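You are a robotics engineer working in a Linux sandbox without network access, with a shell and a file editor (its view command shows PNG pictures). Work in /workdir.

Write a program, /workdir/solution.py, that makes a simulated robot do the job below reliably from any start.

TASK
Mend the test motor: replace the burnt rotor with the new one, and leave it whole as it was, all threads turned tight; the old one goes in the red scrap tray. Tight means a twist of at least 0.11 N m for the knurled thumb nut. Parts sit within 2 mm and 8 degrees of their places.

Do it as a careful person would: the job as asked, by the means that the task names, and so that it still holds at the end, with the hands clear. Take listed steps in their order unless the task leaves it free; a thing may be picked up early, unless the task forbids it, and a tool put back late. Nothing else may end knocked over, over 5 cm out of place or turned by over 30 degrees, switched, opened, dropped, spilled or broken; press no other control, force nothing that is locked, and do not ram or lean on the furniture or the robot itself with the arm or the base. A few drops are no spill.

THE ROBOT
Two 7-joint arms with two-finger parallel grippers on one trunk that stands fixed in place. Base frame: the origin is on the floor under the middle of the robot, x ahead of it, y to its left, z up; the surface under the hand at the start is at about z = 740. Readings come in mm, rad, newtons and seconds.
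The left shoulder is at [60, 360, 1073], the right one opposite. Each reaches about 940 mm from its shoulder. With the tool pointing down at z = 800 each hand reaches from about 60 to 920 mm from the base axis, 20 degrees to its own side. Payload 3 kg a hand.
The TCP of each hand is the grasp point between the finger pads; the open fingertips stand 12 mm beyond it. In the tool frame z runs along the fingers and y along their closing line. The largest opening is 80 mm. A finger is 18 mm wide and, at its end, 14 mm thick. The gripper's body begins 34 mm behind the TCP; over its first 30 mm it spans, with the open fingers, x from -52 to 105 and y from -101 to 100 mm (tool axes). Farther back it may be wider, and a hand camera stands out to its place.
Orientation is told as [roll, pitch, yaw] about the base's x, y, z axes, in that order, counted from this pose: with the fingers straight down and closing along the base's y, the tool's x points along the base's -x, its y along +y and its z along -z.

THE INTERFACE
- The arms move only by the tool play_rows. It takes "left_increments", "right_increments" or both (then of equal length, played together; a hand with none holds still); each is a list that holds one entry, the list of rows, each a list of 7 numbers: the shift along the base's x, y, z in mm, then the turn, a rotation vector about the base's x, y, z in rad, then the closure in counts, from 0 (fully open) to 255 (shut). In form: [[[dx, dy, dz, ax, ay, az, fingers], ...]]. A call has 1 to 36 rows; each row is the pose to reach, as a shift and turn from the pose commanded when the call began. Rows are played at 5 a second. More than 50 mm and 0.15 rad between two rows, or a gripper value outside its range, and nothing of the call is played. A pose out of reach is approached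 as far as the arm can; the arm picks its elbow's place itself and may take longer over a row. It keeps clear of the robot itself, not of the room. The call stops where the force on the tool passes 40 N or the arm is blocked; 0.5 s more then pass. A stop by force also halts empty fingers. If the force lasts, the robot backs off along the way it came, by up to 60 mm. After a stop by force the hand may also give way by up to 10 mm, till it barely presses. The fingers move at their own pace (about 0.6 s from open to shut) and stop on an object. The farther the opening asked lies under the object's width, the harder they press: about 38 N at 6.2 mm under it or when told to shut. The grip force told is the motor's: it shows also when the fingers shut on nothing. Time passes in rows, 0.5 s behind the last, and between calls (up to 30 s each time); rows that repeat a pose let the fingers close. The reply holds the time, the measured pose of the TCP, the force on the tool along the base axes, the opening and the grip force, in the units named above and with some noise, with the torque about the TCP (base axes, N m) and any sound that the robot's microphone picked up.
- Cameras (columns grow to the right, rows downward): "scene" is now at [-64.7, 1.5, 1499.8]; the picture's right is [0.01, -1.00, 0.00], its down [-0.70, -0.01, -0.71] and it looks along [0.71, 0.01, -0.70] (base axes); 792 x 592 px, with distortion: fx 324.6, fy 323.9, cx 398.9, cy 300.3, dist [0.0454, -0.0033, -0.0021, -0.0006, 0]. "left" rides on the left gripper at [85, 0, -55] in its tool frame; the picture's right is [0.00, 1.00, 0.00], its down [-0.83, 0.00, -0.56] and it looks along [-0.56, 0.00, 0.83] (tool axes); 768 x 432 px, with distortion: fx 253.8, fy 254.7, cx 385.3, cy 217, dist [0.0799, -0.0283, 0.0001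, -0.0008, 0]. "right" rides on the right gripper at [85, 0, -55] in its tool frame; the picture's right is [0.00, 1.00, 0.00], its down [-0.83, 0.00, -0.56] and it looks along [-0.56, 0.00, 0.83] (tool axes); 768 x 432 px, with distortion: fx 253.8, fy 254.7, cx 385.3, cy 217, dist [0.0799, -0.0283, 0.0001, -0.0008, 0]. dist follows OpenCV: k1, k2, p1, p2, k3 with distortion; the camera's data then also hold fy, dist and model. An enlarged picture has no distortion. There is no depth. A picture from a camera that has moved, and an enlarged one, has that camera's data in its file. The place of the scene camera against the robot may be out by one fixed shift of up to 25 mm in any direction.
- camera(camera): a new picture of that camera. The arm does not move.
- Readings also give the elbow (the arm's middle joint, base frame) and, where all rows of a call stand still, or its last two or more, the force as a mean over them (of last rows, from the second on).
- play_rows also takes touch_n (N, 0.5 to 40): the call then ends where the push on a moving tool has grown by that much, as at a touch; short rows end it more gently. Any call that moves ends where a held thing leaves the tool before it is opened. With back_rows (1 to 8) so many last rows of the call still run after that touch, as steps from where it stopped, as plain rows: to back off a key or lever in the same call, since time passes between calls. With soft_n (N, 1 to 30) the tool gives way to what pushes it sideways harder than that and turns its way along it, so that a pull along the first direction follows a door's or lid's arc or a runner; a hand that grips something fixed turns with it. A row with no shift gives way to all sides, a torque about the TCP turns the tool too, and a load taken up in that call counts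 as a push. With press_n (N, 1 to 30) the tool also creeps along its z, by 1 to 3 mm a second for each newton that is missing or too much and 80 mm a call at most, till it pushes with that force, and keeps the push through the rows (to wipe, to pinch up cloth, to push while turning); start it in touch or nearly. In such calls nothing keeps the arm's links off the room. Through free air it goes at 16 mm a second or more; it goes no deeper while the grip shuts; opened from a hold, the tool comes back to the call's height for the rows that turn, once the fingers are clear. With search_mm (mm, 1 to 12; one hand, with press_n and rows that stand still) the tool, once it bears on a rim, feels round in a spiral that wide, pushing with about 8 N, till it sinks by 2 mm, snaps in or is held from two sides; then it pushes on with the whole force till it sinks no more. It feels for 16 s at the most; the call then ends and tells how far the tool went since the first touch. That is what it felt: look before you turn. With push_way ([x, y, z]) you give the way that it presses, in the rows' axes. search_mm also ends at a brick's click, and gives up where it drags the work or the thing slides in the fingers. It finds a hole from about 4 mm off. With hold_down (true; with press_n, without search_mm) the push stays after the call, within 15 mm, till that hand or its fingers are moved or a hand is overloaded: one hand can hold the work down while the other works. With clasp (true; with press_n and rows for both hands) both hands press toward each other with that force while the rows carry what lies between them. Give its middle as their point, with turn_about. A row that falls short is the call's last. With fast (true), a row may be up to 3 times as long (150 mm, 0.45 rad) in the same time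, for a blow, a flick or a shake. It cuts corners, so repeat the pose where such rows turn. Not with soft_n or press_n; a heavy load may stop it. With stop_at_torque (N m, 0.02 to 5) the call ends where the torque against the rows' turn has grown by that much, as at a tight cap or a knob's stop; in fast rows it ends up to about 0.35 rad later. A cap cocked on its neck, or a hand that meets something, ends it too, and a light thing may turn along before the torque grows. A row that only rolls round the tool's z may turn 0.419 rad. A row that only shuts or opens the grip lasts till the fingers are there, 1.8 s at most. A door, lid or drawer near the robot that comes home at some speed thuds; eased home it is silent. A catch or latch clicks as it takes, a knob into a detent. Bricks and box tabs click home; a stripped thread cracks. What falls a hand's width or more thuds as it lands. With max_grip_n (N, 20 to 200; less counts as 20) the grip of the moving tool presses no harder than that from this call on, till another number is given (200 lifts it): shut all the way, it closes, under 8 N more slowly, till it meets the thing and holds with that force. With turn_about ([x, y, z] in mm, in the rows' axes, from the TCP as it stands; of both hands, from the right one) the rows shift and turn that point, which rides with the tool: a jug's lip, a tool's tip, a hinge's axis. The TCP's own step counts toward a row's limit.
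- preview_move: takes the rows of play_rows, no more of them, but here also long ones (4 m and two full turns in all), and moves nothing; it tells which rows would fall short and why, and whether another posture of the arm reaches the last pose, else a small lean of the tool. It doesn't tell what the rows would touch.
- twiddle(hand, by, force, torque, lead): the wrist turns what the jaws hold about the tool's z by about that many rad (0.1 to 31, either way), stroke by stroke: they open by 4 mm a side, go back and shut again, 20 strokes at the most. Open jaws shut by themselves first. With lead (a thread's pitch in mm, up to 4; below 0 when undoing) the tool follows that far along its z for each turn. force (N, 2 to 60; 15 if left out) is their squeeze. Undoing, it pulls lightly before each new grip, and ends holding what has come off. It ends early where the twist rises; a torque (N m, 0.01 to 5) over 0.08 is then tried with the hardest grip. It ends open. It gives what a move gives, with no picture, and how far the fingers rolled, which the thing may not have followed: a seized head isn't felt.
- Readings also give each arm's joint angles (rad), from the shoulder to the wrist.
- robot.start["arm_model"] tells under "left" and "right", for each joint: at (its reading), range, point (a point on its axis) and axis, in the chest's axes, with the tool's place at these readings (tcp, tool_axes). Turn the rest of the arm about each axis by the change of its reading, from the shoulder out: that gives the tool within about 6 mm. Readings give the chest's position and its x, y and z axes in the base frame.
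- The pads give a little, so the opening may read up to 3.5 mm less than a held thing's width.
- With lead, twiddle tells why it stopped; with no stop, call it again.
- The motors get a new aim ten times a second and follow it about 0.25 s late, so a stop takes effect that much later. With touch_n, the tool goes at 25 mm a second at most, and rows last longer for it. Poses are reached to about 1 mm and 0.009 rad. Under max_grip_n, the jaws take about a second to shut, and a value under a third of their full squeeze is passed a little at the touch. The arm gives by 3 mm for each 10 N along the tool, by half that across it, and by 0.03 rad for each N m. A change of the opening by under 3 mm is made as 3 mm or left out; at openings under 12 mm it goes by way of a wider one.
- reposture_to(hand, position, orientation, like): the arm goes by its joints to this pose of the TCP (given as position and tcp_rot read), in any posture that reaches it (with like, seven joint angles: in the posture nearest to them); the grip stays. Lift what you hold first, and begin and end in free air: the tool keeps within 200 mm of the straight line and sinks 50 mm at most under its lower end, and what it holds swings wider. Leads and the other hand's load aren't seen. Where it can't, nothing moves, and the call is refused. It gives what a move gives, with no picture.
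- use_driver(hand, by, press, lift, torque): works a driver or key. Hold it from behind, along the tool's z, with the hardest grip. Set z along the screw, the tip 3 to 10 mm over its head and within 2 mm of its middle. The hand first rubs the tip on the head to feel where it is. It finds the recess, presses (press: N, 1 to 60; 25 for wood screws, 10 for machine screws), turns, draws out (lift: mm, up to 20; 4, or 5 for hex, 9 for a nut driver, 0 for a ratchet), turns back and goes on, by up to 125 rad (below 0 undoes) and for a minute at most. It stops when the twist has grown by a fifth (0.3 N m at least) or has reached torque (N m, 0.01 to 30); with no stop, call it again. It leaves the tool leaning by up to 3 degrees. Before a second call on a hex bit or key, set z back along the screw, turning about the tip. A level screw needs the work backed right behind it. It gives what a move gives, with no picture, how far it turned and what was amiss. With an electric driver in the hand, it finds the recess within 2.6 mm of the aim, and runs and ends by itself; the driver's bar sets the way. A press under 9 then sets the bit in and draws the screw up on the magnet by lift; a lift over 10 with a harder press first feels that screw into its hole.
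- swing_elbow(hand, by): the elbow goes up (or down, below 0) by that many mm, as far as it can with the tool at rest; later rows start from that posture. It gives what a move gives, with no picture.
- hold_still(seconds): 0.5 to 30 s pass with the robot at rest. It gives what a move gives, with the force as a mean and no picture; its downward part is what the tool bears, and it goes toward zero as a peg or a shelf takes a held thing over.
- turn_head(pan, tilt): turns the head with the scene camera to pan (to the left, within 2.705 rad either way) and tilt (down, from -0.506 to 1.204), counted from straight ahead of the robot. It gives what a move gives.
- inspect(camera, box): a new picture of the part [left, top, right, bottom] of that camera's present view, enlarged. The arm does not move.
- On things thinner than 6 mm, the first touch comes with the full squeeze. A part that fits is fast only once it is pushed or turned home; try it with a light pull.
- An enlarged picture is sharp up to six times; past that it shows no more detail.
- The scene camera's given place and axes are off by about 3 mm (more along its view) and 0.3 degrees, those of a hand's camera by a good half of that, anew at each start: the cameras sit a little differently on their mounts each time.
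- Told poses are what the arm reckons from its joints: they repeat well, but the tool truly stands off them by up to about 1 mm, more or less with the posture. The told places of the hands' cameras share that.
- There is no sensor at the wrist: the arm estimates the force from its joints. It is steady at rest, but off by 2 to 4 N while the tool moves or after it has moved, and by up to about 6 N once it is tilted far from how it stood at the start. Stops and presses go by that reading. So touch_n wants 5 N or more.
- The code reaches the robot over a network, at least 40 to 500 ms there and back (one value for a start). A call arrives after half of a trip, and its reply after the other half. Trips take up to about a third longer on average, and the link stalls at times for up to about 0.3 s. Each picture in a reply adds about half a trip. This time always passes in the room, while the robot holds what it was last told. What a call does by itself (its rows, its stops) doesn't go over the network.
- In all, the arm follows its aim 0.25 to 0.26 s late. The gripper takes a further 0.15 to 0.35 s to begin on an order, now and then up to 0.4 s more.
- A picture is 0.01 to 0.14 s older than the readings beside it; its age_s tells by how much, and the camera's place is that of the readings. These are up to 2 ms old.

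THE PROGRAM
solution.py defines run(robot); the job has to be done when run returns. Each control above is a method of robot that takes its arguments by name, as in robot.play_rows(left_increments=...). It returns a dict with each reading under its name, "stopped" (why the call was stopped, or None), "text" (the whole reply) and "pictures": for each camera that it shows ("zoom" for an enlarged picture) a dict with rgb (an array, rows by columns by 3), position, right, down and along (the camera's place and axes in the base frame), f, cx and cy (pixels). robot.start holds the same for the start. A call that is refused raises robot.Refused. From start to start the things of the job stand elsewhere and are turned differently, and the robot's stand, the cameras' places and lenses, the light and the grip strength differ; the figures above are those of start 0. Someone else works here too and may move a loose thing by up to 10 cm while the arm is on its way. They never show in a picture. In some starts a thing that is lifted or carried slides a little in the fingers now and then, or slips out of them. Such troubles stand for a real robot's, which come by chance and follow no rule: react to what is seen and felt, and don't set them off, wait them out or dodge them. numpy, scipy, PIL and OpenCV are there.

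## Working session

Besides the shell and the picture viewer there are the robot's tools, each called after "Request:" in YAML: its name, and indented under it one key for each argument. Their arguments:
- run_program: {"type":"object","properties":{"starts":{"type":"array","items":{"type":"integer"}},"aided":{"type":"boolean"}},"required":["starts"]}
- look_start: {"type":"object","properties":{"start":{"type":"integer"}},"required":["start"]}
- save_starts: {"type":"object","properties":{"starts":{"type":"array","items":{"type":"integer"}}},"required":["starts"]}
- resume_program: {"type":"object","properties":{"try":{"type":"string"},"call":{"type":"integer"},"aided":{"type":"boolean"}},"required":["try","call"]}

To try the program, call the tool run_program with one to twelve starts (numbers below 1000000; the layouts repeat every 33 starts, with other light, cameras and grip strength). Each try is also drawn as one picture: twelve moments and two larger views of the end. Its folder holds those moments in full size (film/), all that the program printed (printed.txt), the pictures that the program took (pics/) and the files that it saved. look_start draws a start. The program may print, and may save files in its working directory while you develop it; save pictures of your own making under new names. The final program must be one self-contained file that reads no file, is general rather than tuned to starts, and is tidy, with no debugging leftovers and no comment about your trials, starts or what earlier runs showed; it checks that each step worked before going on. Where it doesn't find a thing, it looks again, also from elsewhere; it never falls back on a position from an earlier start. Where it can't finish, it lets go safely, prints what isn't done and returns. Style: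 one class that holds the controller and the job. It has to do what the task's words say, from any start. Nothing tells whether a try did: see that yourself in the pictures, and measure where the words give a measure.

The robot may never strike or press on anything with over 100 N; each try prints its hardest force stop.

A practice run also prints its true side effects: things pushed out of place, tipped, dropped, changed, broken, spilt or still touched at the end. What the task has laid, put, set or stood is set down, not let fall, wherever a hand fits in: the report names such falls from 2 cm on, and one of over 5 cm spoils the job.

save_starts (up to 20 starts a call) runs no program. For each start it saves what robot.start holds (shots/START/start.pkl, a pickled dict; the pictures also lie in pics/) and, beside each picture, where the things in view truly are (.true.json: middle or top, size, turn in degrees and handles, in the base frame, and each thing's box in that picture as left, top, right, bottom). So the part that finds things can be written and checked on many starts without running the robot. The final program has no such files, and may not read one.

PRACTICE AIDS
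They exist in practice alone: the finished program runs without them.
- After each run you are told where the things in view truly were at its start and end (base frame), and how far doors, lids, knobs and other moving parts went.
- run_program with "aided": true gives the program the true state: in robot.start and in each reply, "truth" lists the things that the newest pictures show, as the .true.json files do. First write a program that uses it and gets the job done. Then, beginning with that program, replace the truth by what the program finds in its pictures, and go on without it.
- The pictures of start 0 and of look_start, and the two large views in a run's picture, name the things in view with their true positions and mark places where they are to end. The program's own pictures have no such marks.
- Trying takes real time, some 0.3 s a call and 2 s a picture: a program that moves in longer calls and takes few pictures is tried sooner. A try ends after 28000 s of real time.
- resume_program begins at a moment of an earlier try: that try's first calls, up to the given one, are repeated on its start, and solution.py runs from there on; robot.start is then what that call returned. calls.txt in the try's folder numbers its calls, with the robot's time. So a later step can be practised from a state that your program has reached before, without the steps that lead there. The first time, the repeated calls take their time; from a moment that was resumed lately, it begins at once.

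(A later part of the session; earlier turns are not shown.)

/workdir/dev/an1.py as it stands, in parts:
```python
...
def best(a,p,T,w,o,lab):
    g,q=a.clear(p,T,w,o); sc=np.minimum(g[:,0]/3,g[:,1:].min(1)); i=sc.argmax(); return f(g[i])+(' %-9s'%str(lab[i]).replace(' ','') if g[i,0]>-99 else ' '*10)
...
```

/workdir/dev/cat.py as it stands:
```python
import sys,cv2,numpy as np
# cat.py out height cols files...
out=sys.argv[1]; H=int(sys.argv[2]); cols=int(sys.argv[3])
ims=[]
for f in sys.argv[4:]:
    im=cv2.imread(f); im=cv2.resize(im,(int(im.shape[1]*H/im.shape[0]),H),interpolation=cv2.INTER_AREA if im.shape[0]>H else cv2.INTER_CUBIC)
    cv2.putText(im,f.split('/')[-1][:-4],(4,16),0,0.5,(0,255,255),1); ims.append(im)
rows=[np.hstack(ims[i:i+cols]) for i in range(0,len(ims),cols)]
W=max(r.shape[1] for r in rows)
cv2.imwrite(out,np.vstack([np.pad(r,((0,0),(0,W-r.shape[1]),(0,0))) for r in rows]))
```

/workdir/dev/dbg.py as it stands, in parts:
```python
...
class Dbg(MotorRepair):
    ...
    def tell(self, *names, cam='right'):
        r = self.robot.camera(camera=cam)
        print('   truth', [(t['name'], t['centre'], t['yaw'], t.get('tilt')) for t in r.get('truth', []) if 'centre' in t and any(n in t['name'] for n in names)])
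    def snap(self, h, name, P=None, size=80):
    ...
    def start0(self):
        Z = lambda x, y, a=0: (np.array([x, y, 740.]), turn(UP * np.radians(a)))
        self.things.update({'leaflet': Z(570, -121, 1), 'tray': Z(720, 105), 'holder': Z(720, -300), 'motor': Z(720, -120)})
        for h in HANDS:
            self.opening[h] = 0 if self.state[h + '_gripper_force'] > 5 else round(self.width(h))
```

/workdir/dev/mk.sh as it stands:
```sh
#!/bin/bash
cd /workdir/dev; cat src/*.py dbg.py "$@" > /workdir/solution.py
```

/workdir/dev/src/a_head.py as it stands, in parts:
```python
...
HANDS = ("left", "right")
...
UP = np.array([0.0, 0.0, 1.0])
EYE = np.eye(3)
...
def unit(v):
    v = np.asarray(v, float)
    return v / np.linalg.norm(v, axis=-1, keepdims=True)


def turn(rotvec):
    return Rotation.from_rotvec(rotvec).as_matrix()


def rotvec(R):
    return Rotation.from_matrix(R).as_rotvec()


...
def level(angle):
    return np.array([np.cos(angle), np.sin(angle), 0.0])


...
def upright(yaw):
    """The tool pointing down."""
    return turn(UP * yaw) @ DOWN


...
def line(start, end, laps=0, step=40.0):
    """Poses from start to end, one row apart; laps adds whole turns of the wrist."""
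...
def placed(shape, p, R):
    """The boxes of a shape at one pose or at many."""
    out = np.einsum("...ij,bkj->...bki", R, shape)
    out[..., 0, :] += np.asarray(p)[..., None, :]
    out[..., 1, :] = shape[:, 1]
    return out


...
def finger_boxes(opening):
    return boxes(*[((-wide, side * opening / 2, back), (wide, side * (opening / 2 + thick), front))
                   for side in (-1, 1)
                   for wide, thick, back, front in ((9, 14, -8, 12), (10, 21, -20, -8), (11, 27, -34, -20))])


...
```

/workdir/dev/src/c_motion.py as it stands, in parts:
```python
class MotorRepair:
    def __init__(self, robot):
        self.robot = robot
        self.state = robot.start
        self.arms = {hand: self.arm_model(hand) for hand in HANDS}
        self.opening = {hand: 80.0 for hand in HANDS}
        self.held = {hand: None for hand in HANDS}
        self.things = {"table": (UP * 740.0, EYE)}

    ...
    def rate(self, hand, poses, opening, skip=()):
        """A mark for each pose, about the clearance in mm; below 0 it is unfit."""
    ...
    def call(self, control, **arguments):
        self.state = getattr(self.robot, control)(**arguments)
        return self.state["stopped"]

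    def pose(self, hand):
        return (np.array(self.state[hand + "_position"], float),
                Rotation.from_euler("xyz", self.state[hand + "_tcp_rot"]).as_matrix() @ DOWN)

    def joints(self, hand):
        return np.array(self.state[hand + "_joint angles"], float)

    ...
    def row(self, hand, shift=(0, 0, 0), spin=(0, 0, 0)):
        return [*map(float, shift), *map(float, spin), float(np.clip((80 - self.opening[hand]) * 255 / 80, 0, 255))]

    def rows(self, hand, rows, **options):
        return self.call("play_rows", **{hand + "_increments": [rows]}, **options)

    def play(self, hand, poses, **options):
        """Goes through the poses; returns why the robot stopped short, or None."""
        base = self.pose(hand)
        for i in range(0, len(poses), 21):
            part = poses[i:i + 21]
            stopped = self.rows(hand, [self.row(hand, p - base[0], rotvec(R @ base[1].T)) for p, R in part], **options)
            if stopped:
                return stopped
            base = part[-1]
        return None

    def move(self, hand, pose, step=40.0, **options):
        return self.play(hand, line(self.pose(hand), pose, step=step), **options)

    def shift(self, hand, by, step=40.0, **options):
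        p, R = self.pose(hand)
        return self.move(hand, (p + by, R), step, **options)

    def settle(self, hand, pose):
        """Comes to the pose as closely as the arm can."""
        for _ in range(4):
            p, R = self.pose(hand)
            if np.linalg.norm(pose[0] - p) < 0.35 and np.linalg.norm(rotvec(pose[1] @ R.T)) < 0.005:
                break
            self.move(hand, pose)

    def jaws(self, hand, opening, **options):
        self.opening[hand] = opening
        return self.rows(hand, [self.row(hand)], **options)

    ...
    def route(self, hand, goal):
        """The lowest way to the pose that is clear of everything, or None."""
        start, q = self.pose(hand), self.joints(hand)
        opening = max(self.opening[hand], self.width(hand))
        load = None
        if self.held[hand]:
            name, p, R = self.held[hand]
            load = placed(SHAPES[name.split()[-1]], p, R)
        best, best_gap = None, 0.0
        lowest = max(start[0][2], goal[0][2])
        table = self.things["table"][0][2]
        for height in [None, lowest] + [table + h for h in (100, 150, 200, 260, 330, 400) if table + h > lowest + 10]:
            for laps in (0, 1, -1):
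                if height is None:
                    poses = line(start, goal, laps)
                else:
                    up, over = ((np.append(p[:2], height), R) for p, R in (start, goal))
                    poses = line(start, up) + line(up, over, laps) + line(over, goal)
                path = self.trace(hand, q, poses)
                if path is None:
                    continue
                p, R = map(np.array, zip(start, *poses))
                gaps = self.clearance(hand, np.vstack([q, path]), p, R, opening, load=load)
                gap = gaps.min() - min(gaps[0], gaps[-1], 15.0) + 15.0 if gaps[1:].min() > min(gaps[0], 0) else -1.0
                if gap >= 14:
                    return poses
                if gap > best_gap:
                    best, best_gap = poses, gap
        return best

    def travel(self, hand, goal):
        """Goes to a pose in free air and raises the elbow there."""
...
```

```bash
cd /workdir; python - <<'EOF'
s=open('dev/src/c_motion.py').read()
s=s.replace('''        self.opening = {hand: 80.0 for hand in HANDS}
''','''        self.aim = {hand: self.pose(hand) for hand in HANDS}
        self.opening = {hand: 80.0 for hand in HANDS}
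''')
a=s.index('    def rows(self, hand, rows'); b=s.index('    def jaws(')
s=s[:a]+'''    def rows(self, hand, rows, **options):
        """Plays rows and keeps track of the pose commanded, which the measured one scatters round."""
        p, R = self.aim[hand]
        p, R = p + rows[-1][:3], turn(rows[-1][3:6]) @ R
        stopped = self.call("play_rows", **{hand + "_increments": [rows]}, **options)
        at, axes = self.pose(hand)
        share = 1.0 if stopped or np.linalg.norm(at - p) > 2.5 else 0.2
        self.aim[hand] = p + share * (at - p), turn(share * rotvec(axes @ R.T)) @ R
        return stopped

    def play(self, hand, poses, **options):
        """Goes through the poses; returns why the robot stopped short, or None."""
        for i in range(0, len(poses), 21):
            at, axes = self.aim[hand]
            rows = [self.row(hand, p - at, rotvec(R @ axes.T)) for p, R in poses[i:i + 21]]
            stopped = self.rows(hand, rows, **options)
            if stopped:
                return stopped
        return None

    def move(self, hand, pose, step=40.0, **options):
        return self.play(hand, line(self.aim[hand], pose, step=step), **options)

    def shift(self, hand, by, step=40.0, **options):
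        p, R = self.aim[hand]
        return self.move(hand, (p + by, R), step, **options)

'''+s[b:]
s=s.replace("start, q = self.pose(hand), self.joints(hand)","start, q = self.aim[hand], self.joints(hand)")
open('dev/src/c_motion.py','w').write(s)
EOF
cat > dev/e7.py <<'EOF'
def tilted(az,al):
    w=level(az); z=-w*np.sin(al)-UP*np.cos(al); x=w*np.cos(al)-UP*np.sin(al); return np.column_stack([x,np.cross(z,x),z])
FLIP=np.diag([-1.,-1,1])
def lying(d): d=unit(d); return np.column_stack([UP,np.cross(d,UP),d])
def run(robot):
    j=Dbg(robot); j.start0(); h='right'
    c=np.array([623,-66.5,754.5]); A=lying([-.466,.885,0])
    opts=[]
    for sk in (0,15,-15,30,-30,45,-45):
      for al in (90,70,110):
        for az in (0,15,-15):
          for F in (EYE,FLIP):
            R=turn(UP*np.radians(sk))@A@tilted(np.radians(az),np.radians(al))@F
            w=28/np.cos(np.radians(sk))+18*abs(np.tan(np.radians(sk)))+12
            b=placed(finger_boxes(w),c,R); low=(b[:,0,2]-(np.abs(b[:,2:,2])*b[:,1]).sum(1)).min()
            p=c+UP*max(741.5-low,0)
            m=j.rate(h,[(p,R),(p-R[:,2]*50,R)],w).min()
            opts.append((min(m,12)-abs(sk)/10-abs(al-90)/10-abs(az)/5,m,sk,al,az,w,p,R))
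    opts.sort(key=lambda o:-o[0])
    for o in opts[:4]: print(o[:7])
    _,m,sk,al,az,w,p,R=opts[0]
    j.opening[h]=w
    j.travel(h,(p-R[:,2]*50,R)); j.snap(h,'a0',c,130)
    j.move(h,(p,R),step=10); j.jaws(h,0); j.shift(h,-R[:,2]*50,step=10); j.snap(h,'a1',j.pose(h)[0],130); j.tell('new')
    A=turn(UP*np.radians(sk))@A
    j.held[h]=('rotor',R.T@(c-p),R.T@A)
    c2=np.array([830,-60,754.5]); A2=lying([0,-1,0]); R2=A2@A.T@R; p2=c2+A2@A.T@(p-c)
    j.travel(h,(p2+UP*30,R2)); j.move(h,(p2+UP*6,R2),step=10); j.move(h,(p2-UP*3,R2),step=3,touch_n=5); j.jaws(h,40); j.held[h]=None; j.shift(h,UP*40); j.tell('new'); j.snap(h,'a2',c2,130)
    R=A2@tilted(0,np.pi/4); p=c2+A2@[2,0,44]; j.opening[h]=30
    j.travel(h,(p+UP*40,R)); j.snap(h,'a3',c2,130)
    j.move(h,(p,R),step=8); j.jaws(h,0); j.shift(h,UP*40,step=10); j.snap(h,'a4',c2+UP*40,130); j.tell('new')
    j.held[h]=('rotor',R.T@(c2-p),R.T@A2)
    R=tilted(-np.pi/2,np.pi/4); C=np.array([720,-122,836.3])
    j.travel(h,(C+UP*115,R)); j.snap(h,'a5',C+UP*75,130); j.tell('new')
    j.move(h,(C+UP*60,R),step=10); j.snap(h,'a6',C+UP*5,130)
    j.move(h,(C+UP*4,R),step=5,touch_n=6); j.tell('new','stator'); j.jaws(h,26); j.held[h]=None; j.shift(h,UP*45,step=10); j.tell('new','stator'); j.snap(h,'a7',C,100)
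    # bridge
    j.opening[h]=40; R=upright(np.pi/2); B=np.array([790.2,-400.4,772.])
    j.travel(h,(B+UP*40,R)); j.move(h,(B,R),step=8); j.jaws(h,0); j.shift(h,UP*30)
    j.held[h]=('bridge',np.zeros(3),R.T)
    C=np.array([720,-120.3,842.])
    j.travel(h,(C+UP*50,R)); j.snap(h,'b0',C+UP*30,110)
    j.move(h,(C+UP*17,R),step=8); j.snap(h,'b1',C+UP*10,100)
    j.rows(h,[j.row(h)]*3,press_n=8,search_mm=3); print(j.state['text']); j.tell('bridge','new','frame'); j.snap(h,'b2',C,100)
EOF
dev/mk.sh e7.py; python dev/fake.py 0 010_start0 | cut -c1-200
```

```text
(np.float64(4.641157185502467), np.float64(7.641157185502467), 0, 90, 15, np.float64(40.0), array([623.  , -66.5 , 761.89]))
(np.float64(0.941641950463918), np.float64(5.441641950463918), -15, 90, 15, np.float64(45.81081851524254), array([623.  , -66.5 , 762.64]))
(np.float64(0.941641950463918), np.float64(5.441641950463918), -15, 90, 15, np.float64(45.81081851524254), array([623.  , -66.5 , 762.64]))
(np.float64(-3.3223103326419405), np.float64(0.17768966735805947), 15, 110, 0, np.float64(45.81081851524254), array([623.  , -66.5 , 755.85]))
  2.7 play_ r [634.5, -60.5, 810.2] [-0.262, 0.0, -1.086] F [-0.9, 1.4, 0.3] w 40.0 0.0 q -0.291 1.432 ['']
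  2.7 swing r [634.5, -60.5, 810.2] [-0.262, 0.0, -1.086] F [-0.9, 1.4, 0.3] w 40.0 0.0 q 0.0 1.567 ['']
  4.6 play_ r [623.0, -66.5, 761.9] [-0.262, -0.0, -1.086] F [-0.9, 1.4, 0.3] w 40.0 0.0 q -0.0 1.567 ['']
  5.5 play_ r [623.0, -66.5, 761.9] [-0.262, 0.0, -1.086] F [-0.9, 1.4, 0.3] w 0.0 0.0 q -0.0 1.567 ['']
  7.4 play_ r [634.5, -60.5, 810.2] [-0.262, 0.0, -1.086] F [-0.9, 1.4, 0.3] w 0.0 0.0 q -0.0 1.567 ['']
   truth []
Traceback (most recent call last):
  File "/workdir/dev/fake.py", line 41, in <module>
    g['run'](f)
    ~~~~~~~~^^^
  File "/workdir/solution.py", line 409, in run
    j.travel(h,(p2+UP*30,R2)); j.move(h,(p2+UP*6,R2),step=10); j.move(h,(p2-UP*3,R2),step=3,touch_n=5); j.jaws(h,40); j.held[h]=None; j.shift(h,UP*40); j.tell('new'); j.snap(h,'a2',c2,130)
    ~~~~~~~~^^^^^^^^^^^^^^^^^
  File "/workdir/solution.py", line 347, in travel
    raise RuntimeError("the %s arm finds no clear way" % hand)
RuntimeError: the right arm finds no clear way
```

```bash
cd /workdir; python - <<'EOF'
s=open('dev/e7.py').read()
s=s.replace("p=c+UP*max(741.5-low,0)","p=c+R[:,2]/R[2,2]*max(741.5-low,0)")
s=s.replace("    c2=np.array([830,-60,754.5]); A2=lying([0,-1,0]); R2=","""    best=[]
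    for x,y in ((810,-120),(830,-60),(640,-380),(720,-420),(660,-220),(830,-320)):
      for a in range(0,360,30):
        c2=np.array([x,y,754.5]); A2=lying(level(np.radians(a))); R2=A2@A.T@R; p2=c2+A2@A.T@(p-c)
        best.append((j.rate(h,[(p2,R2),(c2+A2@[2,0,44],A2@tilted(0,np.pi/4))],40).min(),x,y,a))
    best.sort(reverse=True); print(best[:8]); _,x,y,a=[b for b in best if b[1:3]==(830,-60)][0]; print(_,a)
    c2=np.array([x,y,754.5]); A2=lying(level(np.radians(a))); R2=""")
open('dev/e7.py','w').write(s)
EOF
dev/mk.sh e7.py; python dev/fake.py 0 010_start0 | cut -c1-300
```

```text
(np.float64(4.130619672484656), np.float64(7.130619672484656), 0, 90, 15, np.float64(40.0), array([624.75, -65.58, 761.89]))
(np.float64(0.9416419504639046), np.float64(5.441641950463905), -15, 90, 15, np.float64(45.81081851524254), array([625.13, -66.02, 762.64]))
(np.float64(0.9416419504639046), np.float64(5.441641950463905), -15, 90, 15, np.float64(45.81081851524254), array([625.13, -66.02, 762.64]))
(np.float64(-1.443585516106026), np.float64(6.556414483893974), -30, 70, 15, np.float64(54.7239199200323), array([626.27, -62.26, 766.07]))
  2.7 play_ r [636.2, -59.5, 810.2] [-0.262, 0.0, -1.086] F [-0.9, 1.4, 0.3] w 40.0 0.0 q -0.291 1.433 ['']
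  2.7 swing r [636.2, -59.5, 810.2] [-0.262, 0.0, -1.086] F [-0.9, 1.4, 0.3] w 40.0 0.0 q 0.0 1.567 ['']
  4.6 play_ r [624.8, -65.5, 761.9] [-0.262, -0.0, -1.086] F [-0.9, 1.4, 0.3] w 40.0 0.0 q -0.0 1.567 ['']
  5.5 play_ r [624.8, -65.5, 761.9] [-0.262, 0.0, -1.086] F [-0.9, 1.4, 0.3] w 0.0 0.0 q -0.0 1.567 ['']
  7.4 play_ r [636.3, -59.5, 810.2] [-0.262, 0.0, -1.086] F [-0.9, 1.4, 0.3] w 0.0 0.0 q -0.0 1.567 ['']
   truth []
[(np.float64(10.131103075755695), 830, -320, 240), (np.float64(10.131103075755695), 720, -420, 210), (np.float64(6.025831395230166), 640, -380, 330), (np.float64(4.7667521023106785), 830, -320, 270), (np.float64(4.6519100479613025), 830, -320, 210), (np.float64(2.163771480228999), 720, -420, 60), (n
-16.0 270
Traceback (most recent call last):
  File "/workdir/dev/fake.py", line 41, in <module>
    g['run'](f)
    ~~~~~~~~^^^
  File "/workdir/solution.py", line 415, in run
    j.travel(h,(p2+UP*30,R2)); j.move(h,(p2+UP*6,R2),step=10); j.move(h,(p2-UP*3,R2),step=3,touch_n=5); j.jaws(h,40); j.held[h]=None; j.shift(h,UP*40); j.tell('new'); j.snap(h,'a2',c2,130)
    ~~~~~~~~^^^^^^^^^^^^^^^^^
  File "/workdir/solution.py", line 347, in travel
    raise RuntimeError("the %s arm finds no clear way" % hand)
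RuntimeError: the right arm finds no clear way
```

```bash
cd /workdir; python - <<'EOF'
s=open('dev/e7.py').read()
s=s.replace("((810,-120),(830,-60),(640,-380),(720,-420),(660,-220),(830,-320))","((640,-380),(660,-420),(660,-220),(830,-290),(860,-260),(860,-200))")
s=s.replace("[b for b in best if b[1:3]==(830,-60)][0]","best[0]")
s=s.replace("    c=np.array([623","    j.things.update({'bridge':(np.array([790,-400,772.]),EYE),'a nut':(np.array([801,-229,753.]),EYE),'b nut':(np.array([767,-210,753.]),EYE)})\n    c=np.array([623")
s=s.replace("    # bridge\n","    del j.things['bridge']\n")
open('dev/e7.py','w').write(s)
EOF
dev/mk.sh e7.py; python dev/fake.py 0 010_start0 | cut -c1-300 | tail -32
```

```text
0.7050993239880274 90
  11.1 play_ r [662.0, -420.0, 791.9] [-0.262, -0.0, -1.571] F [-0.9, 1.4, 0.3] w 0.0 0.0 q -0.195 1.398 ['']
  12.4 play_ r [662.0, -420.0, 767.9] [-0.262, 0.0, -1.571] F [-0.9, 1.4, 0.3] w 0.0 0.0 q -0.188 1.395 ['']
  13.9 play_ r [662.0, -420.0, 758.9] [-0.262, 0.0, -1.571] F [-0.9, 1.4, 0.3] w 0.0 0.0 q -0.185 1.394 ['']
  14.8 play_ r [662.0, -420.0, 758.9] [-0.262, 0.0, -1.571] F [-0.9, 1.4, 0.3] w 40.0 0.0 q -0.185 1.394 ['']
  15.9 play_ r [662.0, -420.0, 798.9] [-0.262, 0.0, -1.571] F [-0.9, 1.4, 0.3] w 40.0 0.0 q -0.197 1.399 ['']
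   truth []
  20.8 play_ r [660.6, -388.1, 797.2] [-0.411, 0.412, 0.617] F [-0.9, 1.4, 0.3] w 30.0 0.0 q -0.081 -0.094 ['']
  23.1 play_ r [660.0, -376.0, 796.5] [-0.0, 0.785, 1.571] F [-0.9, 1.4, 0.3] w 30.0 0.0 q -0.043 -0.719 ['']
  25.0 play_ r [660.0, -376.0, 756.5] [0.0, 0.785, 1.571] F [-0.9, 1.4, 0.3] w 30.0 0.0 q -0.051 -0.677 ['']
  25.9 play_ r [660.0, -376.0, 756.5] [0.0, 0.785, 1.571] F [-0.9, 1.4, 0.3] w 0.0 0.0 q -0.051 -0.677 ['']
  27.6 play_ r [660.0, -376.0, 796.5] [-0.0, 0.785, 1.571] F [-0.9, 1.4, 0.3] w 0.0 0.0 q -0.043 -0.719 ['']
   truth []
  31.7 play_ r [720.0, -122.0, 951.3] [-0.0, -0.786, 1.571] F [-0.9, 1.4, 0.3] w 0.0 0.0 q 0.596 -1.804 ['']
  31.7 swing r [720.0, -122.0, 951.3] [0.0, -0.786, 1.571] F [-0.9, 1.4, 0.3] w 0.0 0.0 q 0.0 -1.978 ['']
   truth []
  33.6 play_ r [720.0, -122.0, 896.3] [0.0, -0.786, 1.571] F [-0.9, 1.4, 0.3] w 0.0 0.0 q 0.016 -2.054 ['']
  36.7 play_ r [720.0, -122.0, 840.3] [0.0, -0.786, 1.571] F [-0.9, 1.4, 0.3] w 0.0 0.0 q 0.033 -2.126 ['']
   truth []
  37.6 play_ r [720.0, -122.0, 840.3] [0.0, -0.786, 1.571] F [-0.9, 1.4, 0.3] w 26.0 0.0 q 0.033 -2.126 ['']
  39.3 play_ r [720.0, -122.0, 885.3] [-0.0, -0.786, 1.571] F [-0.9, 1.4, 0.3] w 26.0 0.0 q 0.019 -2.069 ['']
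   truth []
  41.6 play_ r [790.2, -400.4, 812.0] [0.0, -0.0, 1.571] F [-0.9, 1.4, 0.3] w 40.0 0.0 q -0.408 -1.838 ['']
  41.6 swing r [790.2, -400.4, 812.0] [0.0, 0.0, 1.571] F [-0.9, 1.4, 0.3] w 40.0 0.0 q 0.0 -1.626 ['']
  43.5 play_ r [790.2, -400.4, 772.0] [-0.0, 0.0, 1.571] F [-0.9, 1.4, 0.3] w 40.0 0.0 q -0.0 -1.626 ['']
  44.4 play_ r [790.2, -400.4, 772.0] [0.0, 0.0, 1.571] F [-0.9, 1.4, 0.3] w 0.0 0.0 q -0.0 -1.626 ['']
  45.3 play_ r [790.2, -400.4, 802.0] [0.0, 0.0, 1.571] F [-0.9, 1.4, 0.3] w 0.0 0.0 q -0.0 -1.626 ['']
  48.4 play_ r [720.0, -120.3, 892.0] [0.0, 0.0, 1.571] F [-0.9, 1.4, 0.3] w 0.0 0.0 q 0.059 -1.196 ['']
  50.1 play_ r [720.0, -120.3, 859.0] [0.0, 0.0, 1.571] F [-0.9, 1.4, 0.3] w 0.0 0.0 q 0.057 -1.195 ['']
  51.4 play_ r [720.0, -120.3, 859.0] [0.0, 0.0, 1.571] F [-0.9, 1.4, 0.3] w 0.0 0.0 q 0.057 -1.194 ['']

   truth []
```

```bash
cd /workdir; python - <<'EOF'
s=open('dev/e7.py').read()
s=s.replace("((640,-380),(660,-420),(660,-220),(830,-290),(860,-260),(860,-200))","((680,-470),(700,-500),(640,-440),(880,-300),(850,-130))")
s=s.replace("print(best[:8])","print(np.array(best[:8]))")
open('dev/e7.py','w').write(s)
EOF
dev/mk.sh e7.py; python dev/fake.py 0 010_start0 | cut -c1-300 | sed -n 10,34p
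```

```text
   truth []
[[   7.17  700.   -500.    210.  ]
 [   5.78  680.   -470.    210.  ]
 [   5.05  680.   -470.    180.  ]
 [   3.51  700.   -500.    180.  ]
 [   2.65  680.   -470.    300.  ]
 [   2.17  700.   -500.    150.  ]
 [   0.59  640.   -440.    330.  ]
 [  -0.78  640.   -440.     60.  ]]
7.169138224199875 210
  12.1 play_ r [699.1, -498.3, 791.9] [-0.262, -0.0, 0.524] F [-0.9, 1.4, 0.3] w 0.0 0.0 q -0.05 -0.348 ['']
  13.4 play_ r [699.1, -498.3, 767.9] [-0.262, -0.0, 0.524] F [-0.9, 1.4, 0.3] w 0.0 0.0 q -0.062 -0.332 ['']
  14.9 play_ r [699.1, -498.3, 758.9] [-0.262, -0.0, 0.524] F [-0.9, 1.4, 0.3] w 0.0 0.0 q -0.066 -0.326 ['']
  15.8 play_ r [699.1, -498.3, 758.9] [-0.262, 0.0, 0.524] F [-0.9, 1.4, 0.3] w 40.0 0.0 q -0.066 -0.326 ['']
  16.9 play_ r [699.1, -498.3, 798.9] [-0.262, -0.0, 0.524] F [-0.9, 1.4, 0.3] w 40.0 0.0 q -0.046 -0.353 ['']
   truth []
  21.8 play_ r [676.0, -513.0, 890.0] [0.491, 0.084, -1.405] F [-0.9, 1.4, 0.3] w 30.0 0.0 q 0.261 0.48 ['']
  25.3 play_ r [661.9, -522.0, 796.5] [0.0, 0.785, -2.618] F [-0.9, 1.4, 0.3] w 30.0 0.0 q 0.407 0.742 ['']
  25.3 swing r [661.9, -522.0, 796.5] [0.0, 0.785, -2.618] F [-0.9, 1.4, 0.3] w 30.0 0.0 q 0.0 0.756 ['']
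  27.2 play_ r [661.9, -522.0, 756.5] [-0.0, 0.785, -2.618] F [-0.9, 1.4, 0.3] w 30.0 0.0 q 0.006 0.675 ['']
  28.1 play_ r [661.9, -522.0, 756.5] [0.0, 0.785, -2.618] F [-0.9, 1.4, 0.3] w 0.0 0.0 q 0.006 0.675 ['']
  29.8 play_ r [661.9, -522.0, 796.5] [0.0, 0.785, -2.618] F [-0.9, 1.4, 0.3] w 0.0 0.0 q 0.0 0.756 ['']
   truth []
  34.7 play_ r [689.3, -333.1, 951.3] [0.679, 0.053, -0.621] F [-0.9, 1.4, 0.3] w 0.0 0.0 q 0.135 -0.2 ['']
  39.4 play_ r [720.0, -122.0, 951.3] [0.0, -0.785, 1.571] F [-0.9, 1.4, 0.3] w 0.0 0.0 q 0.442 -1.863 ['']
```

Request:
resume_program:
  try: "010_start0"
  call: 147
  aided: true

```text
start 0: the program ran to its end; ended at 378 s after 50 calls; force stops 0; side effects: mr rotor is still touched; picture: runs/011_start0/film.png
truly, at the start (base frame, mm): motor frame middle [720.0, -120.0, 798.0], turned 90.0 degrees; field stator middle [720.0, -120.0, 793.0], turned 90.0 degrees; new rotor middle [621.0, -62.0, 754.0], turned 28.0 degrees; bearing bridge middle [720.0, -120.0, 827.0], turned 90.0 degrees; knurled thumb nut middle [720.0, -153.0, 848.0], turned 90.0 degrees; knurled thumb nut middle [720.0, -87.0, 848.0], turned 90.0 degrees; burnt rotor middle [720.0, -120.0, 798.0], turned 90.0 degrees; red scrap tray top [720.0, 105.0, 743.0], turned 90.0 degrees; rotor holder middle [720.0, -300.0, 748.0], turned 90.0 degrees; leaflet middle [474.0, -123.0, 873.0], turned 91.0 degrees; red scrap tray middle [720.0, 105.0, 760.0], turned 90.0 degrees
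truly, at the end (base frame, mm): motor frame middle [720.0, -120.0, 798.0], turned 90.0 degrees; field stator middle [720.0, -119.0, 793.0], turned 86.0 degrees; new rotor middle [720.0, -119.0, 798.0], turned 39.0 degrees; bearing bridge middle [811.0, -406.0, 757.0], turned 57.0 degrees; knurled thumb nut middle [801.0, -228.0, 746.0], turned 100.0 degrees; knurled thumb nut middle [767.0, -209.0, 746.0], turned -161.0 degrees; burnt rotor middle [718.0, 109.0, 758.0], turned -180.0 degrees; red scrap tray top [720.0, 105.0, 743.0], turned 90.0 degrees; rotor holder middle [720.0, -300.0, 748.0], turned 90.0 degrees; leaflet middle [474.0, -123.0, 873.0], turned 91.0 degrees; red scrap tray middle [720.0, 105.0, 760.0], turned 90.0 degrees
0.005, -0.785, 1.571] F [1.6, 0.6, 0.3] w 26.0 0.0 q 0.175 -2.035 
   truth [('field stator', [720.0, -119.0, 793.0], 89.0, 0), ('new rotor', [720.0, -120.0, 798.0], 34.0, 1)]
  344.6 play_ r [790.5, -400.6, 811.9] [0.007, 0.002, 1.571] F [1.2, 1.3, 0.7] w 40.1 0.0 q -0.284 -1.772 
  345.8 swing r [790.5, -400.8, 812.1] [0.005, 0.003, 1.571] F [0.6, 1.0, -0.1] w 40.1 0.2 q -0.099 -1.676 ['right hand out of reach, approached as far as the arm can: row 1']
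  347.5 play_ r [790.0, -401.0, 772.1] [0.0, 0.002, 1.571] F [0.3, 1.1, 1.0] w 40.1 0.1 q -0.089 -1.676 
  348.7 play_ r [790.1, -400.8, 772.2] [0.0, 0.002, 1.571] F [0.5, 1.3, 1.1] w 23.7 37.9 q -0.089 -1.676 
  349.7 play_ r [790.0, -400.8, 802.0] [-0.002, 0.002, 1.571] F [-0.4, 0.1, -0.6] w 23.7 37.8 q -0.089 -1.674 
  351.2 play_ r [784.7, -380.7, 892.0] [-0.002, 0.003, 1.569] F [0.7, -0.5, 0.5] w 0.0 28.1 q -0.086 -1.632 ['stopped in row 4 (right hand): the held thing left the tool; the commanded pose is now the measured one']
  356.3 play_ r [745.0, -219.6, 871.6] [0.0, 0.002, 1.571] F [0.1, 1.0, 0.0] w 0.0 28.4 q -0.035 -1.382 
  359.6 play_ r [720.3, -119.9, 859.1] [0.0, 0.002, 1.571] F [0.2, -0.7, 2.1] w 0.0 28.4 q -0.005 -1.222 
  377.1 play_ r [720.7, -117.4, 859.1] [0.0, -0.005, 1.558] F [0.7, 0.2, 8.1] w 0.0 28.6 q 0.016 -1.204 ['the right tool went since the first touch: [-0.6, 2.4, -0.1]']
t: 377.1
left_position: [600.3, 429.1, 1080.9]
left_tcp_rot: [-0.002, 0.007, 0.0]
left_wrist_force: [-1.1, -0.2, -0.8]
left_mean force: [-0.56, 1.65, -0.99]
left_wrist_torque: [0.08, -0.09, -0.04]
left_gripper_width: 30.0
left_gripper_force: 0.1
left_joint angles: [0.298, -0.012, -0.424, 2.056, -0.005, 1.105, -0.122]
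left_elbow: [138.0, 371.1, 1390.0]
right_position: [720.7, -117.4, 859.1]
right_tcp_rot: [0.0, -0.005, 1.558]
right_wrist_force: [0.7, 0.2, 8.1]
right_mean force: [0.5, 0.46, 8.45]
right_wrist_torque: [0.0, -0.13, 0.0]
right_gripper_width: 0.0
right_gripper_force: 28.6
right_joint angles: [0.339, 0.726, 0.016, 1.559, -0.007, 0.855, -1.204]
right_elbow: [316.1, -269.0, 1254.8]
right joints allow a turn about the tool's z of: [3.665, -2.793]
the right tool went since the first touch: [-0.6, 2.4, -0.1]
chest position: [-0.1, 0.2, 1073.2]
chest axes: [[1.0, 0.0, 0.0002], [0.0, 1.0, 0.0], [-0.0002, 0.0, 1.0]]
head pan, tilt: [0.016, 0.782]
   truth [('motor frame', [720.0, -120.0, 798.0], 90.0, 0), ('new rotor', [720.0, -119.0, 798.0], 39.0, 2), ('bearing bridge', [811.0, -406.0, 757.0], 57.0, 0)]
```

```bash
cd /workdir; cut -c1-220 runs/011_start0/printed.txt | sed -n 5,52p; cd runs/011_start0; python ../../dev/cat.py /tmp/m.png 330 3 a0.png a1.png a2.png a3.png a4.png a5.png a6.png a7.png b0.png
```

```text
  290.0 play_ r [636.4, -59.2, 810.3] [-0.265, 0.003, -1.091] F [1.8, 1.4, 1.0] w 39.9 0.2 q -0.305 1.426 
  290.9 swing r [636.6, -60.1, 810.1] [-0.265, 0.003, -1.091] F [1.2, 1.5, 0.8] w 39.9 0.0 q -0.305 1.426 ['right hand out of reach, approached as far as the arm can: row 1']
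  293.0 play_ r [624.8, -65.9, 761.9] [-0.265, 0.003, -1.091] F [0.5, 0.1, 1.4] w 39.9 0.0 q -0.286 1.415 
  294.1 play_ r [624.7, -65.9, 761.9] [-0.265, 0.003, -1.091] F [0.4, 0.1, 1.4] w 27.7 37.9 q -0.286 1.415 
  296.0 play_ r [636.6, -60.5, 809.7] [-0.265, 0.002, -1.091] F [0.8, 1.4, -0.9] w 27.7 38.2 q -0.3 1.429 
   truth [('new rotor', [632.0, -56.0, 802.0], 27.0, 90)]
[[   7.16  700.   -500.    210.  ]
 [   5.77  680.   -470.    210.  ]
 [   5.05  680.   -470.    180.  ]
 [   3.51  700.   -500.    180.  ]
 [   2.65  680.   -470.    300.  ]
 [   2.17  700.   -500.    150.  ]
 [   0.59  640.   -440.    330.  ]
 [  -0.78  640.   -440.     60.  ]]
7.1624162416949435 210
  301.5 play_ r [699.3, -498.8, 793.3] [-0.264, -0.003, 0.515] F [-0.2, 1.1, 0.6] w 27.7 38.4 q -0.243 -0.525 
  302.5 swing r [699.3, -499.1, 791.6] [-0.262, 0.0, 0.524] F [-0.1, 0.6, -0.1] w 27.7 38.4 q -0.239 -0.532 ['right hand out of reach, approached as far as the arm can: row 1']
  303.7 play_ r [699.9, -498.3, 768.1] [-0.262, -0.002, 0.524] F [-0.1, 0.3, 0.4] w 27.7 37.5 q -0.253 -0.55 
  305.3 play_ r [698.8, -498.5, 761.8] [-0.262, 0.0, 0.524] F [0.1, 0.6, 0.8] w 27.7 37.4 q -0.253 -0.546 ["stopped in row 4 (right hand): the force on the tool changed by as much as was asked; the commanded pose now lie
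  306.4 play_ r [698.8, -498.5, 761.8] [-0.262, 0.0, 0.524] F [0.0, 0.4, 1.0] w 39.7 0.0 q -0.253 -0.546 
  307.4 play_ r [698.9, -498.0, 802.3] [-0.262, -0.002, 0.524] F [0.2, 0.1, -1.2] w 39.7 0.1 q -0.262 -0.555 
   truth [('new rotor', [696.0, -501.0, 754.0], 120.0, 90)]
  312.8 play_ r [676.2, -512.4, 890.0] [0.491, 0.086, -1.403] F [0.7, 0.2, -0.3] w 29.6 0.1 q -0.047 0.33 
  316.3 play_ r [661.8, -522.1, 797.1] [0.007, 0.787, -2.615] F [0.2, -0.6, -0.2] w 29.6 0.0 q 0.031 0.747 
  318.4 play_ r [662.2, -522.2, 756.3] [0.005, 0.785, -2.616] F [-0.9, -0.5, 0.3] w 29.6 0.1 q 0.037 0.667 
  319.7 play_ r [662.0, -522.2, 755.9] [0.005, 0.783, -2.618] F [-1.1, -0.8, 0.2] w 13.0 38.1 q 0.037 0.667 
  321.3 play_ r [661.8, -521.9, 796.4] [0.005, 0.783, -2.616] F [0.5, -0.1, -1.8] w 13.0 38.6 q 0.031 0.75 
   truth [('new rotor', [696.0, -501.0, 795.0], 120.0, 90)]
  326.9 play_ r [689.6, -332.5, 951.3] [0.675, 0.054, -0.621] F [-0.2, 0.9, -0.8] w 13.0 38.0 q 0.164 -0.188 
  331.7 play_ r [720.4, -122.6, 951.3] [-0.005, -0.785, 1.573] F [1.5, 0.2, -1.5] w 13.0 37.7 q 0.482 -1.854 
  333.0 swing r [720.0, -121.5, 951.3] [-0.005, -0.785, 1.571] F [1.1, 0.3, -0.1] w 13.0 38.1 q 0.169 -1.944 ['right hand out of reach, approached as far as the arm can: row 1']
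   truth [('new rotor', [720.0, -119.0, 911.0], 33.0, 1)]
  335.4 play_ r [720.5, -122.1, 896.4] [-0.005, -0.787, 1.571] F [1.9, 1.2, 0.8] w 13.0 38.2 q 0.187 -2.016 
  338.8 play_ r [719.4, -122.0, 840.7] [-0.005, -0.787, 1.571] F [0.6, 0.7, 0.1] w 13.0 38.5 q 0.176 -2.093 
   truth [('field stator', [719.0, -119.0, 793.0], 89.0, 0), ('new rotor', [719.0, -119.0, 801.0], 33.0, 1)]
  340.2 play_ r [719.4, -121.8, 840.4] [-0.005, -0.785, 1.571] F [0.4, 0.9, 1.1] w 26.0 0.1 q 0.176 -2.093 
  341.9 play_ r [719.6, -121.9, 885.1] [-0.005, -0.785, 1.571] F [1.6, 0.6, 0.3] w 26.0 0.0 q 0.175 -2.035 
   truth [('field stator', [720.0, -119.0, 793.0], 89.0, 0), ('new rotor', [720.0, -120.0, 798.0], 34.0, 1)]
  344.6 play_ r [790.5, -400.6, 811.9] [0.007, 0.002, 1.571] F [1.2, 1.3, 0.7] w 40.1 0.0 q -0.284 -1.772 
  345.8 swing r [790.5, -400.8, 812.1] [0.005, 0.003, 1.571] F [0.6, 1.0, -0.1] w 40.1 0.2 q -0.099 -1.676 ['right hand out of reach, approached as far as the arm can: row 1']
  347.5 play_ r [790.0, -401.0, 772.1] [0.0, 0.002, 1.571] F [0.3, 1.1, 1.0] w 40.1 0.1 q -0.089 -1.676 
  348.7 play_ r [790.1, -400.8, 772.2] [0.0, 0.002, 1.571] F [0.5, 1.3, 1.1] w 23.7 37.9 q -0.089 -1.676 
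  349.7 play_ r [790.0, -400.8, 802.0] [-0.002, 0.002, 1.571] F [-0.4, 0.1, -0.6] w 23.7 37.8 q -0.089 -1.674 
  351.2 play_ r [784.7, -380.7, 892.0] [-0.002, 0.003, 1.569] F [0.7, -0.5, 0.5] w 0.0 28.1 q -0.086 -1.632 ['stopped in row 4 (right hand): the held thing left the tool; the commanded pose is now the measured one']
  356.3 play_ r [745.0, -219.6, 871.6] [0.0, 0.002, 1.571] F [0.1, 1.0, 0.0] w 0.0 28.4 q -0.035 -1.382 
  359.6 play_ r [720.3, -119.9, 859.1] [0.0, 0.002, 1.571] F [0.2, -0.7, 2.1] w 0.0 28.4 q -0.005 -1.222 
  377.1 play_ r [720.7, -117.4, 859.1] [0.0, -0.005, 1.558] F [0.7, 0.2, 8.1] w 0.0 28.6 q 0.016 -1.204 ['the right tool went since the first touch: [-0.6, 2.4, -0.1]']
t: 377.1
```

View /tmp/m.png

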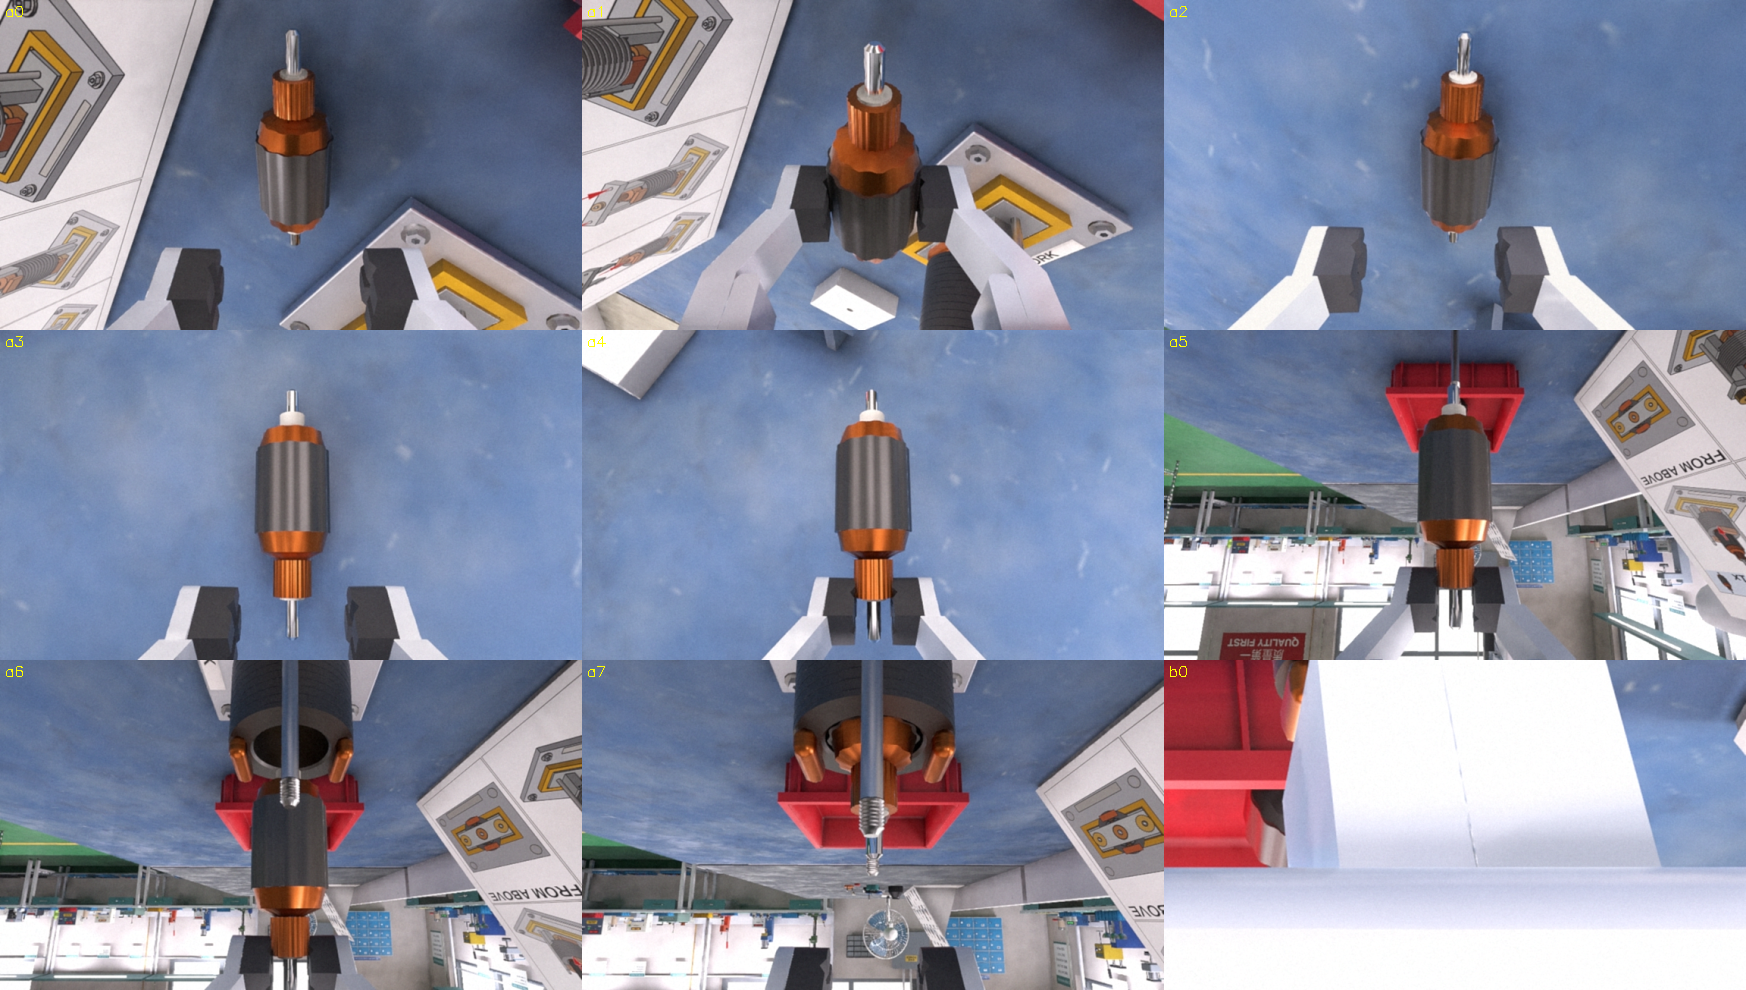

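```bash
cd /workdir; tail -4 runs/011_start0/calls.txt; cat > dev/e8.py <<'EOF'
def tilted(az,al):
    w=level(az); z=-w*np.sin(al)-UP*np.cos(al); x=w*np.cos(al)-UP*np.sin(al); return np.column_stack([x,np.cross(z,x),z])
def brief(j): print([x for x in j.state['text'].split('\n') if 'mean force' in x and 'right' in x or 'right_wrist_t' in x])
def run(robot):
    j=Dbg(robot); j.start0(); h='right'
    j.shift(h,UP*30); j.jaws(h,44); j.snap(h,'a0',[720,-120,835],90)
    R=upright(np.radians(57)); B=np.array([810.8,-407,772.])
    j.travel(h,(B+UP*40,R)); j.snap(h,'a1',B,100); j.move(h,(B,R),step=8); j.jaws(h,0); j.shift(h,UP*30,step=10)
    j.held[h]=('bridge',np.zeros(3),R.T)
    R=upright(np.pi/2); C=np.array([720,-120.3,842.])
    j.travel(h,(C+UP*50,R)); j.snap(h,'b0',C+UP*30,110)
    j.opening['left']=80
    j.travel('left',(np.array([720,-20,885.]),tilted(np.pi/2,np.radians(66))));  j.snap('left','b3',C+UP*35,80)
    j.move(h,(C+UP*17,R),step=8); j.snap(h,'b1',C+UP*10,100); j.snap('left','b4',C+UP*8,60)
    j.rows(h,[j.row(h)]*3,press_n=8,search_mm=3); brief(j); j.tell('bridge','new','frame'); j.snap(h,'b2',C,100); j.snap('left','b5',C+UP*0,60)
EOF
dev/mk.sh e8.py; python dev/fake.py 0 011_start0 | cut -c1-200
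```

```text
194 359.8 s inspect
195 377.1 s play_rows
196 377.2 s camera
197 377.4 s inspect
  0.9 play_ r [720.7, -117.4, 889.1] [0.0, -0.005, 1.558] F [0.7, 0.2, 8.1] w 0.0 28.6 q 0.016 -1.204 ['']
  1.8 play_ r [720.7, -117.4, 889.1] [0.0, -0.005, 1.558] F [0.7, 0.2, 8.1] w 44.0 28.6 q 0.016 -1.204 ['']
  4.1 play_ r [810.8, -407.0, 812.0] [0.0, 0.0, 0.995] F [0.7, 0.2, 8.1] w 44.0 28.6 q -0.128 -1.119 ['']
  6.0 play_ r [810.8, -407.0, 772.0] [0.0, 0.0, 0.995] F [0.7, 0.2, 8.1] w 44.0 28.6 q -0.122 -1.121 ['']
  6.9 play_ r [810.8, -407.0, 772.0] [0.0, 0.0, 0.995] F [0.7, 0.2, 8.1] w 0.0 28.6 q -0.122 -1.121 ['']
  8.4 play_ r [810.8, -407.0, 802.0] [0.0, 0.0, 0.995] F [0.7, 0.2, 8.1] w 0.0 28.6 q -0.127 -1.12 ['']
  11.5 play_ r [720.0, -120.3, 892.0] [0.0, 0.0, 1.571] F [0.7, 0.2, 8.1] w 0.0 28.6 q 0.012 -1.217 ['']
  16.2 play_ l [720.0, -20.0, 885.0] [-0.0, -1.152, -1.571] F [-1.1, -0.2, -0.8] w 80.0 0.1 q 0.152 -2.216 ['']
  17.9 play_ r [720.0, -120.3, 859.0] [0.0, 0.0, 1.571] F [0.7, 0.2, 8.1] w 0.0 28.6 q 0.012 -1.217 ['']
  19.2 play_ r [720.0, -120.3, 859.0] [0.0, 0.0, 1.571] F [0.7, 0.2, 8.1] w 0.0 28.6 q 0.012 -1.217 ['']
[]
   truth []
```

Request:
resume_program:
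  try: "011_start0"
  call: 197
  aided: true

```text
start 0: the program crashed; ended at 376 s after 3 calls; force stops 0; side effects: none; picture: runs/012_start0/film.png
truly, at the start (base frame, mm): motor frame middle [720.0, -120.0, 798.0], turned 90.0 degrees; field stator middle [720.0, -120.0, 793.0], turned 90.0 degrees; new rotor middle [621.0, -62.0, 754.0], turned 28.0 degrees; bearing bridge middle [720.0, -120.0, 827.0], turned 90.0 degrees; knurled thumb nut middle [720.0, -153.0, 848.0], turned 90.0 degrees; knurled thumb nut middle [720.0, -87.0, 848.0], turned 90.0 degrees; burnt rotor middle [720.0, -120.0, 798.0], turned 90.0 degrees; red scrap tray top [720.0, 105.0, 743.0], turned 90.0 degrees; rotor holder middle [720.0, -300.0, 748.0], turned 90.0 degrees; leaflet middle [474.0, -123.0, 873.0], turned 91.0 degrees; red scrap tray middle [720.0, 105.0, 760.0], turned 90.0 degrees
truly, at the end (base frame, mm): motor frame middle [720.0, -120.0, 798.0], turned 90.0 degrees; field stator middle [720.0, -119.0, 793.0], turned 90.0 degrees; new rotor middle [720.0, -126.0, 823.0], turned 26.0 degrees; bearing bridge middle [790.0, -399.0, 757.0], turned 90.0 degrees; knurled thumb nut middle [801.0, -228.0, 746.0], turned 100.0 degrees; burnt rotor middle [718.0, 109.0, 758.0], turned -180.0 degrees; red scrap tray top [720.0, 105.0, 743.0], turned 90.0 degrees; red scrap tray middle [720.0, 105.0, 760.0], turned 90.0 degrees; leaflet middle [474.0, -123.0, 873.0], turned 91.0 degrees
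  374.4 play_ r [655.5, 140.0, 839.6] [0.003, -0.005, 1.571] F [0.0, 1.0, 0.2] w 0.0 29.2 q 0.038 -0.862 
  375.6 play_ r [655.3, 140.2, 840.7] [0.004, -0.007, 1.57] F [0.7, 1.3, 0.1] w 44.5 0.0 q 0.038 -0.862 
Traceback (most recent call last):
  File "solution.py", line 387, in run
    j.shift(h,UP*30); j.jaws(h,44); j.snap(h,'a0',[720,-120,835],90)
                                    ~~~~~~^^^^^^^^^^^^^^^^^^^^^^^^^^
  File "solution.py", line 374, in snap
    r = self.robot.inspect(camera=h, box=[float(b) for b in (max(0, u - r), max(0, v - r), min(768, u + r), min(432, v + r))]); p = r['pictures']['zoom']
Refused: -1012.2605885310693 is not a number from 0 to 768
```

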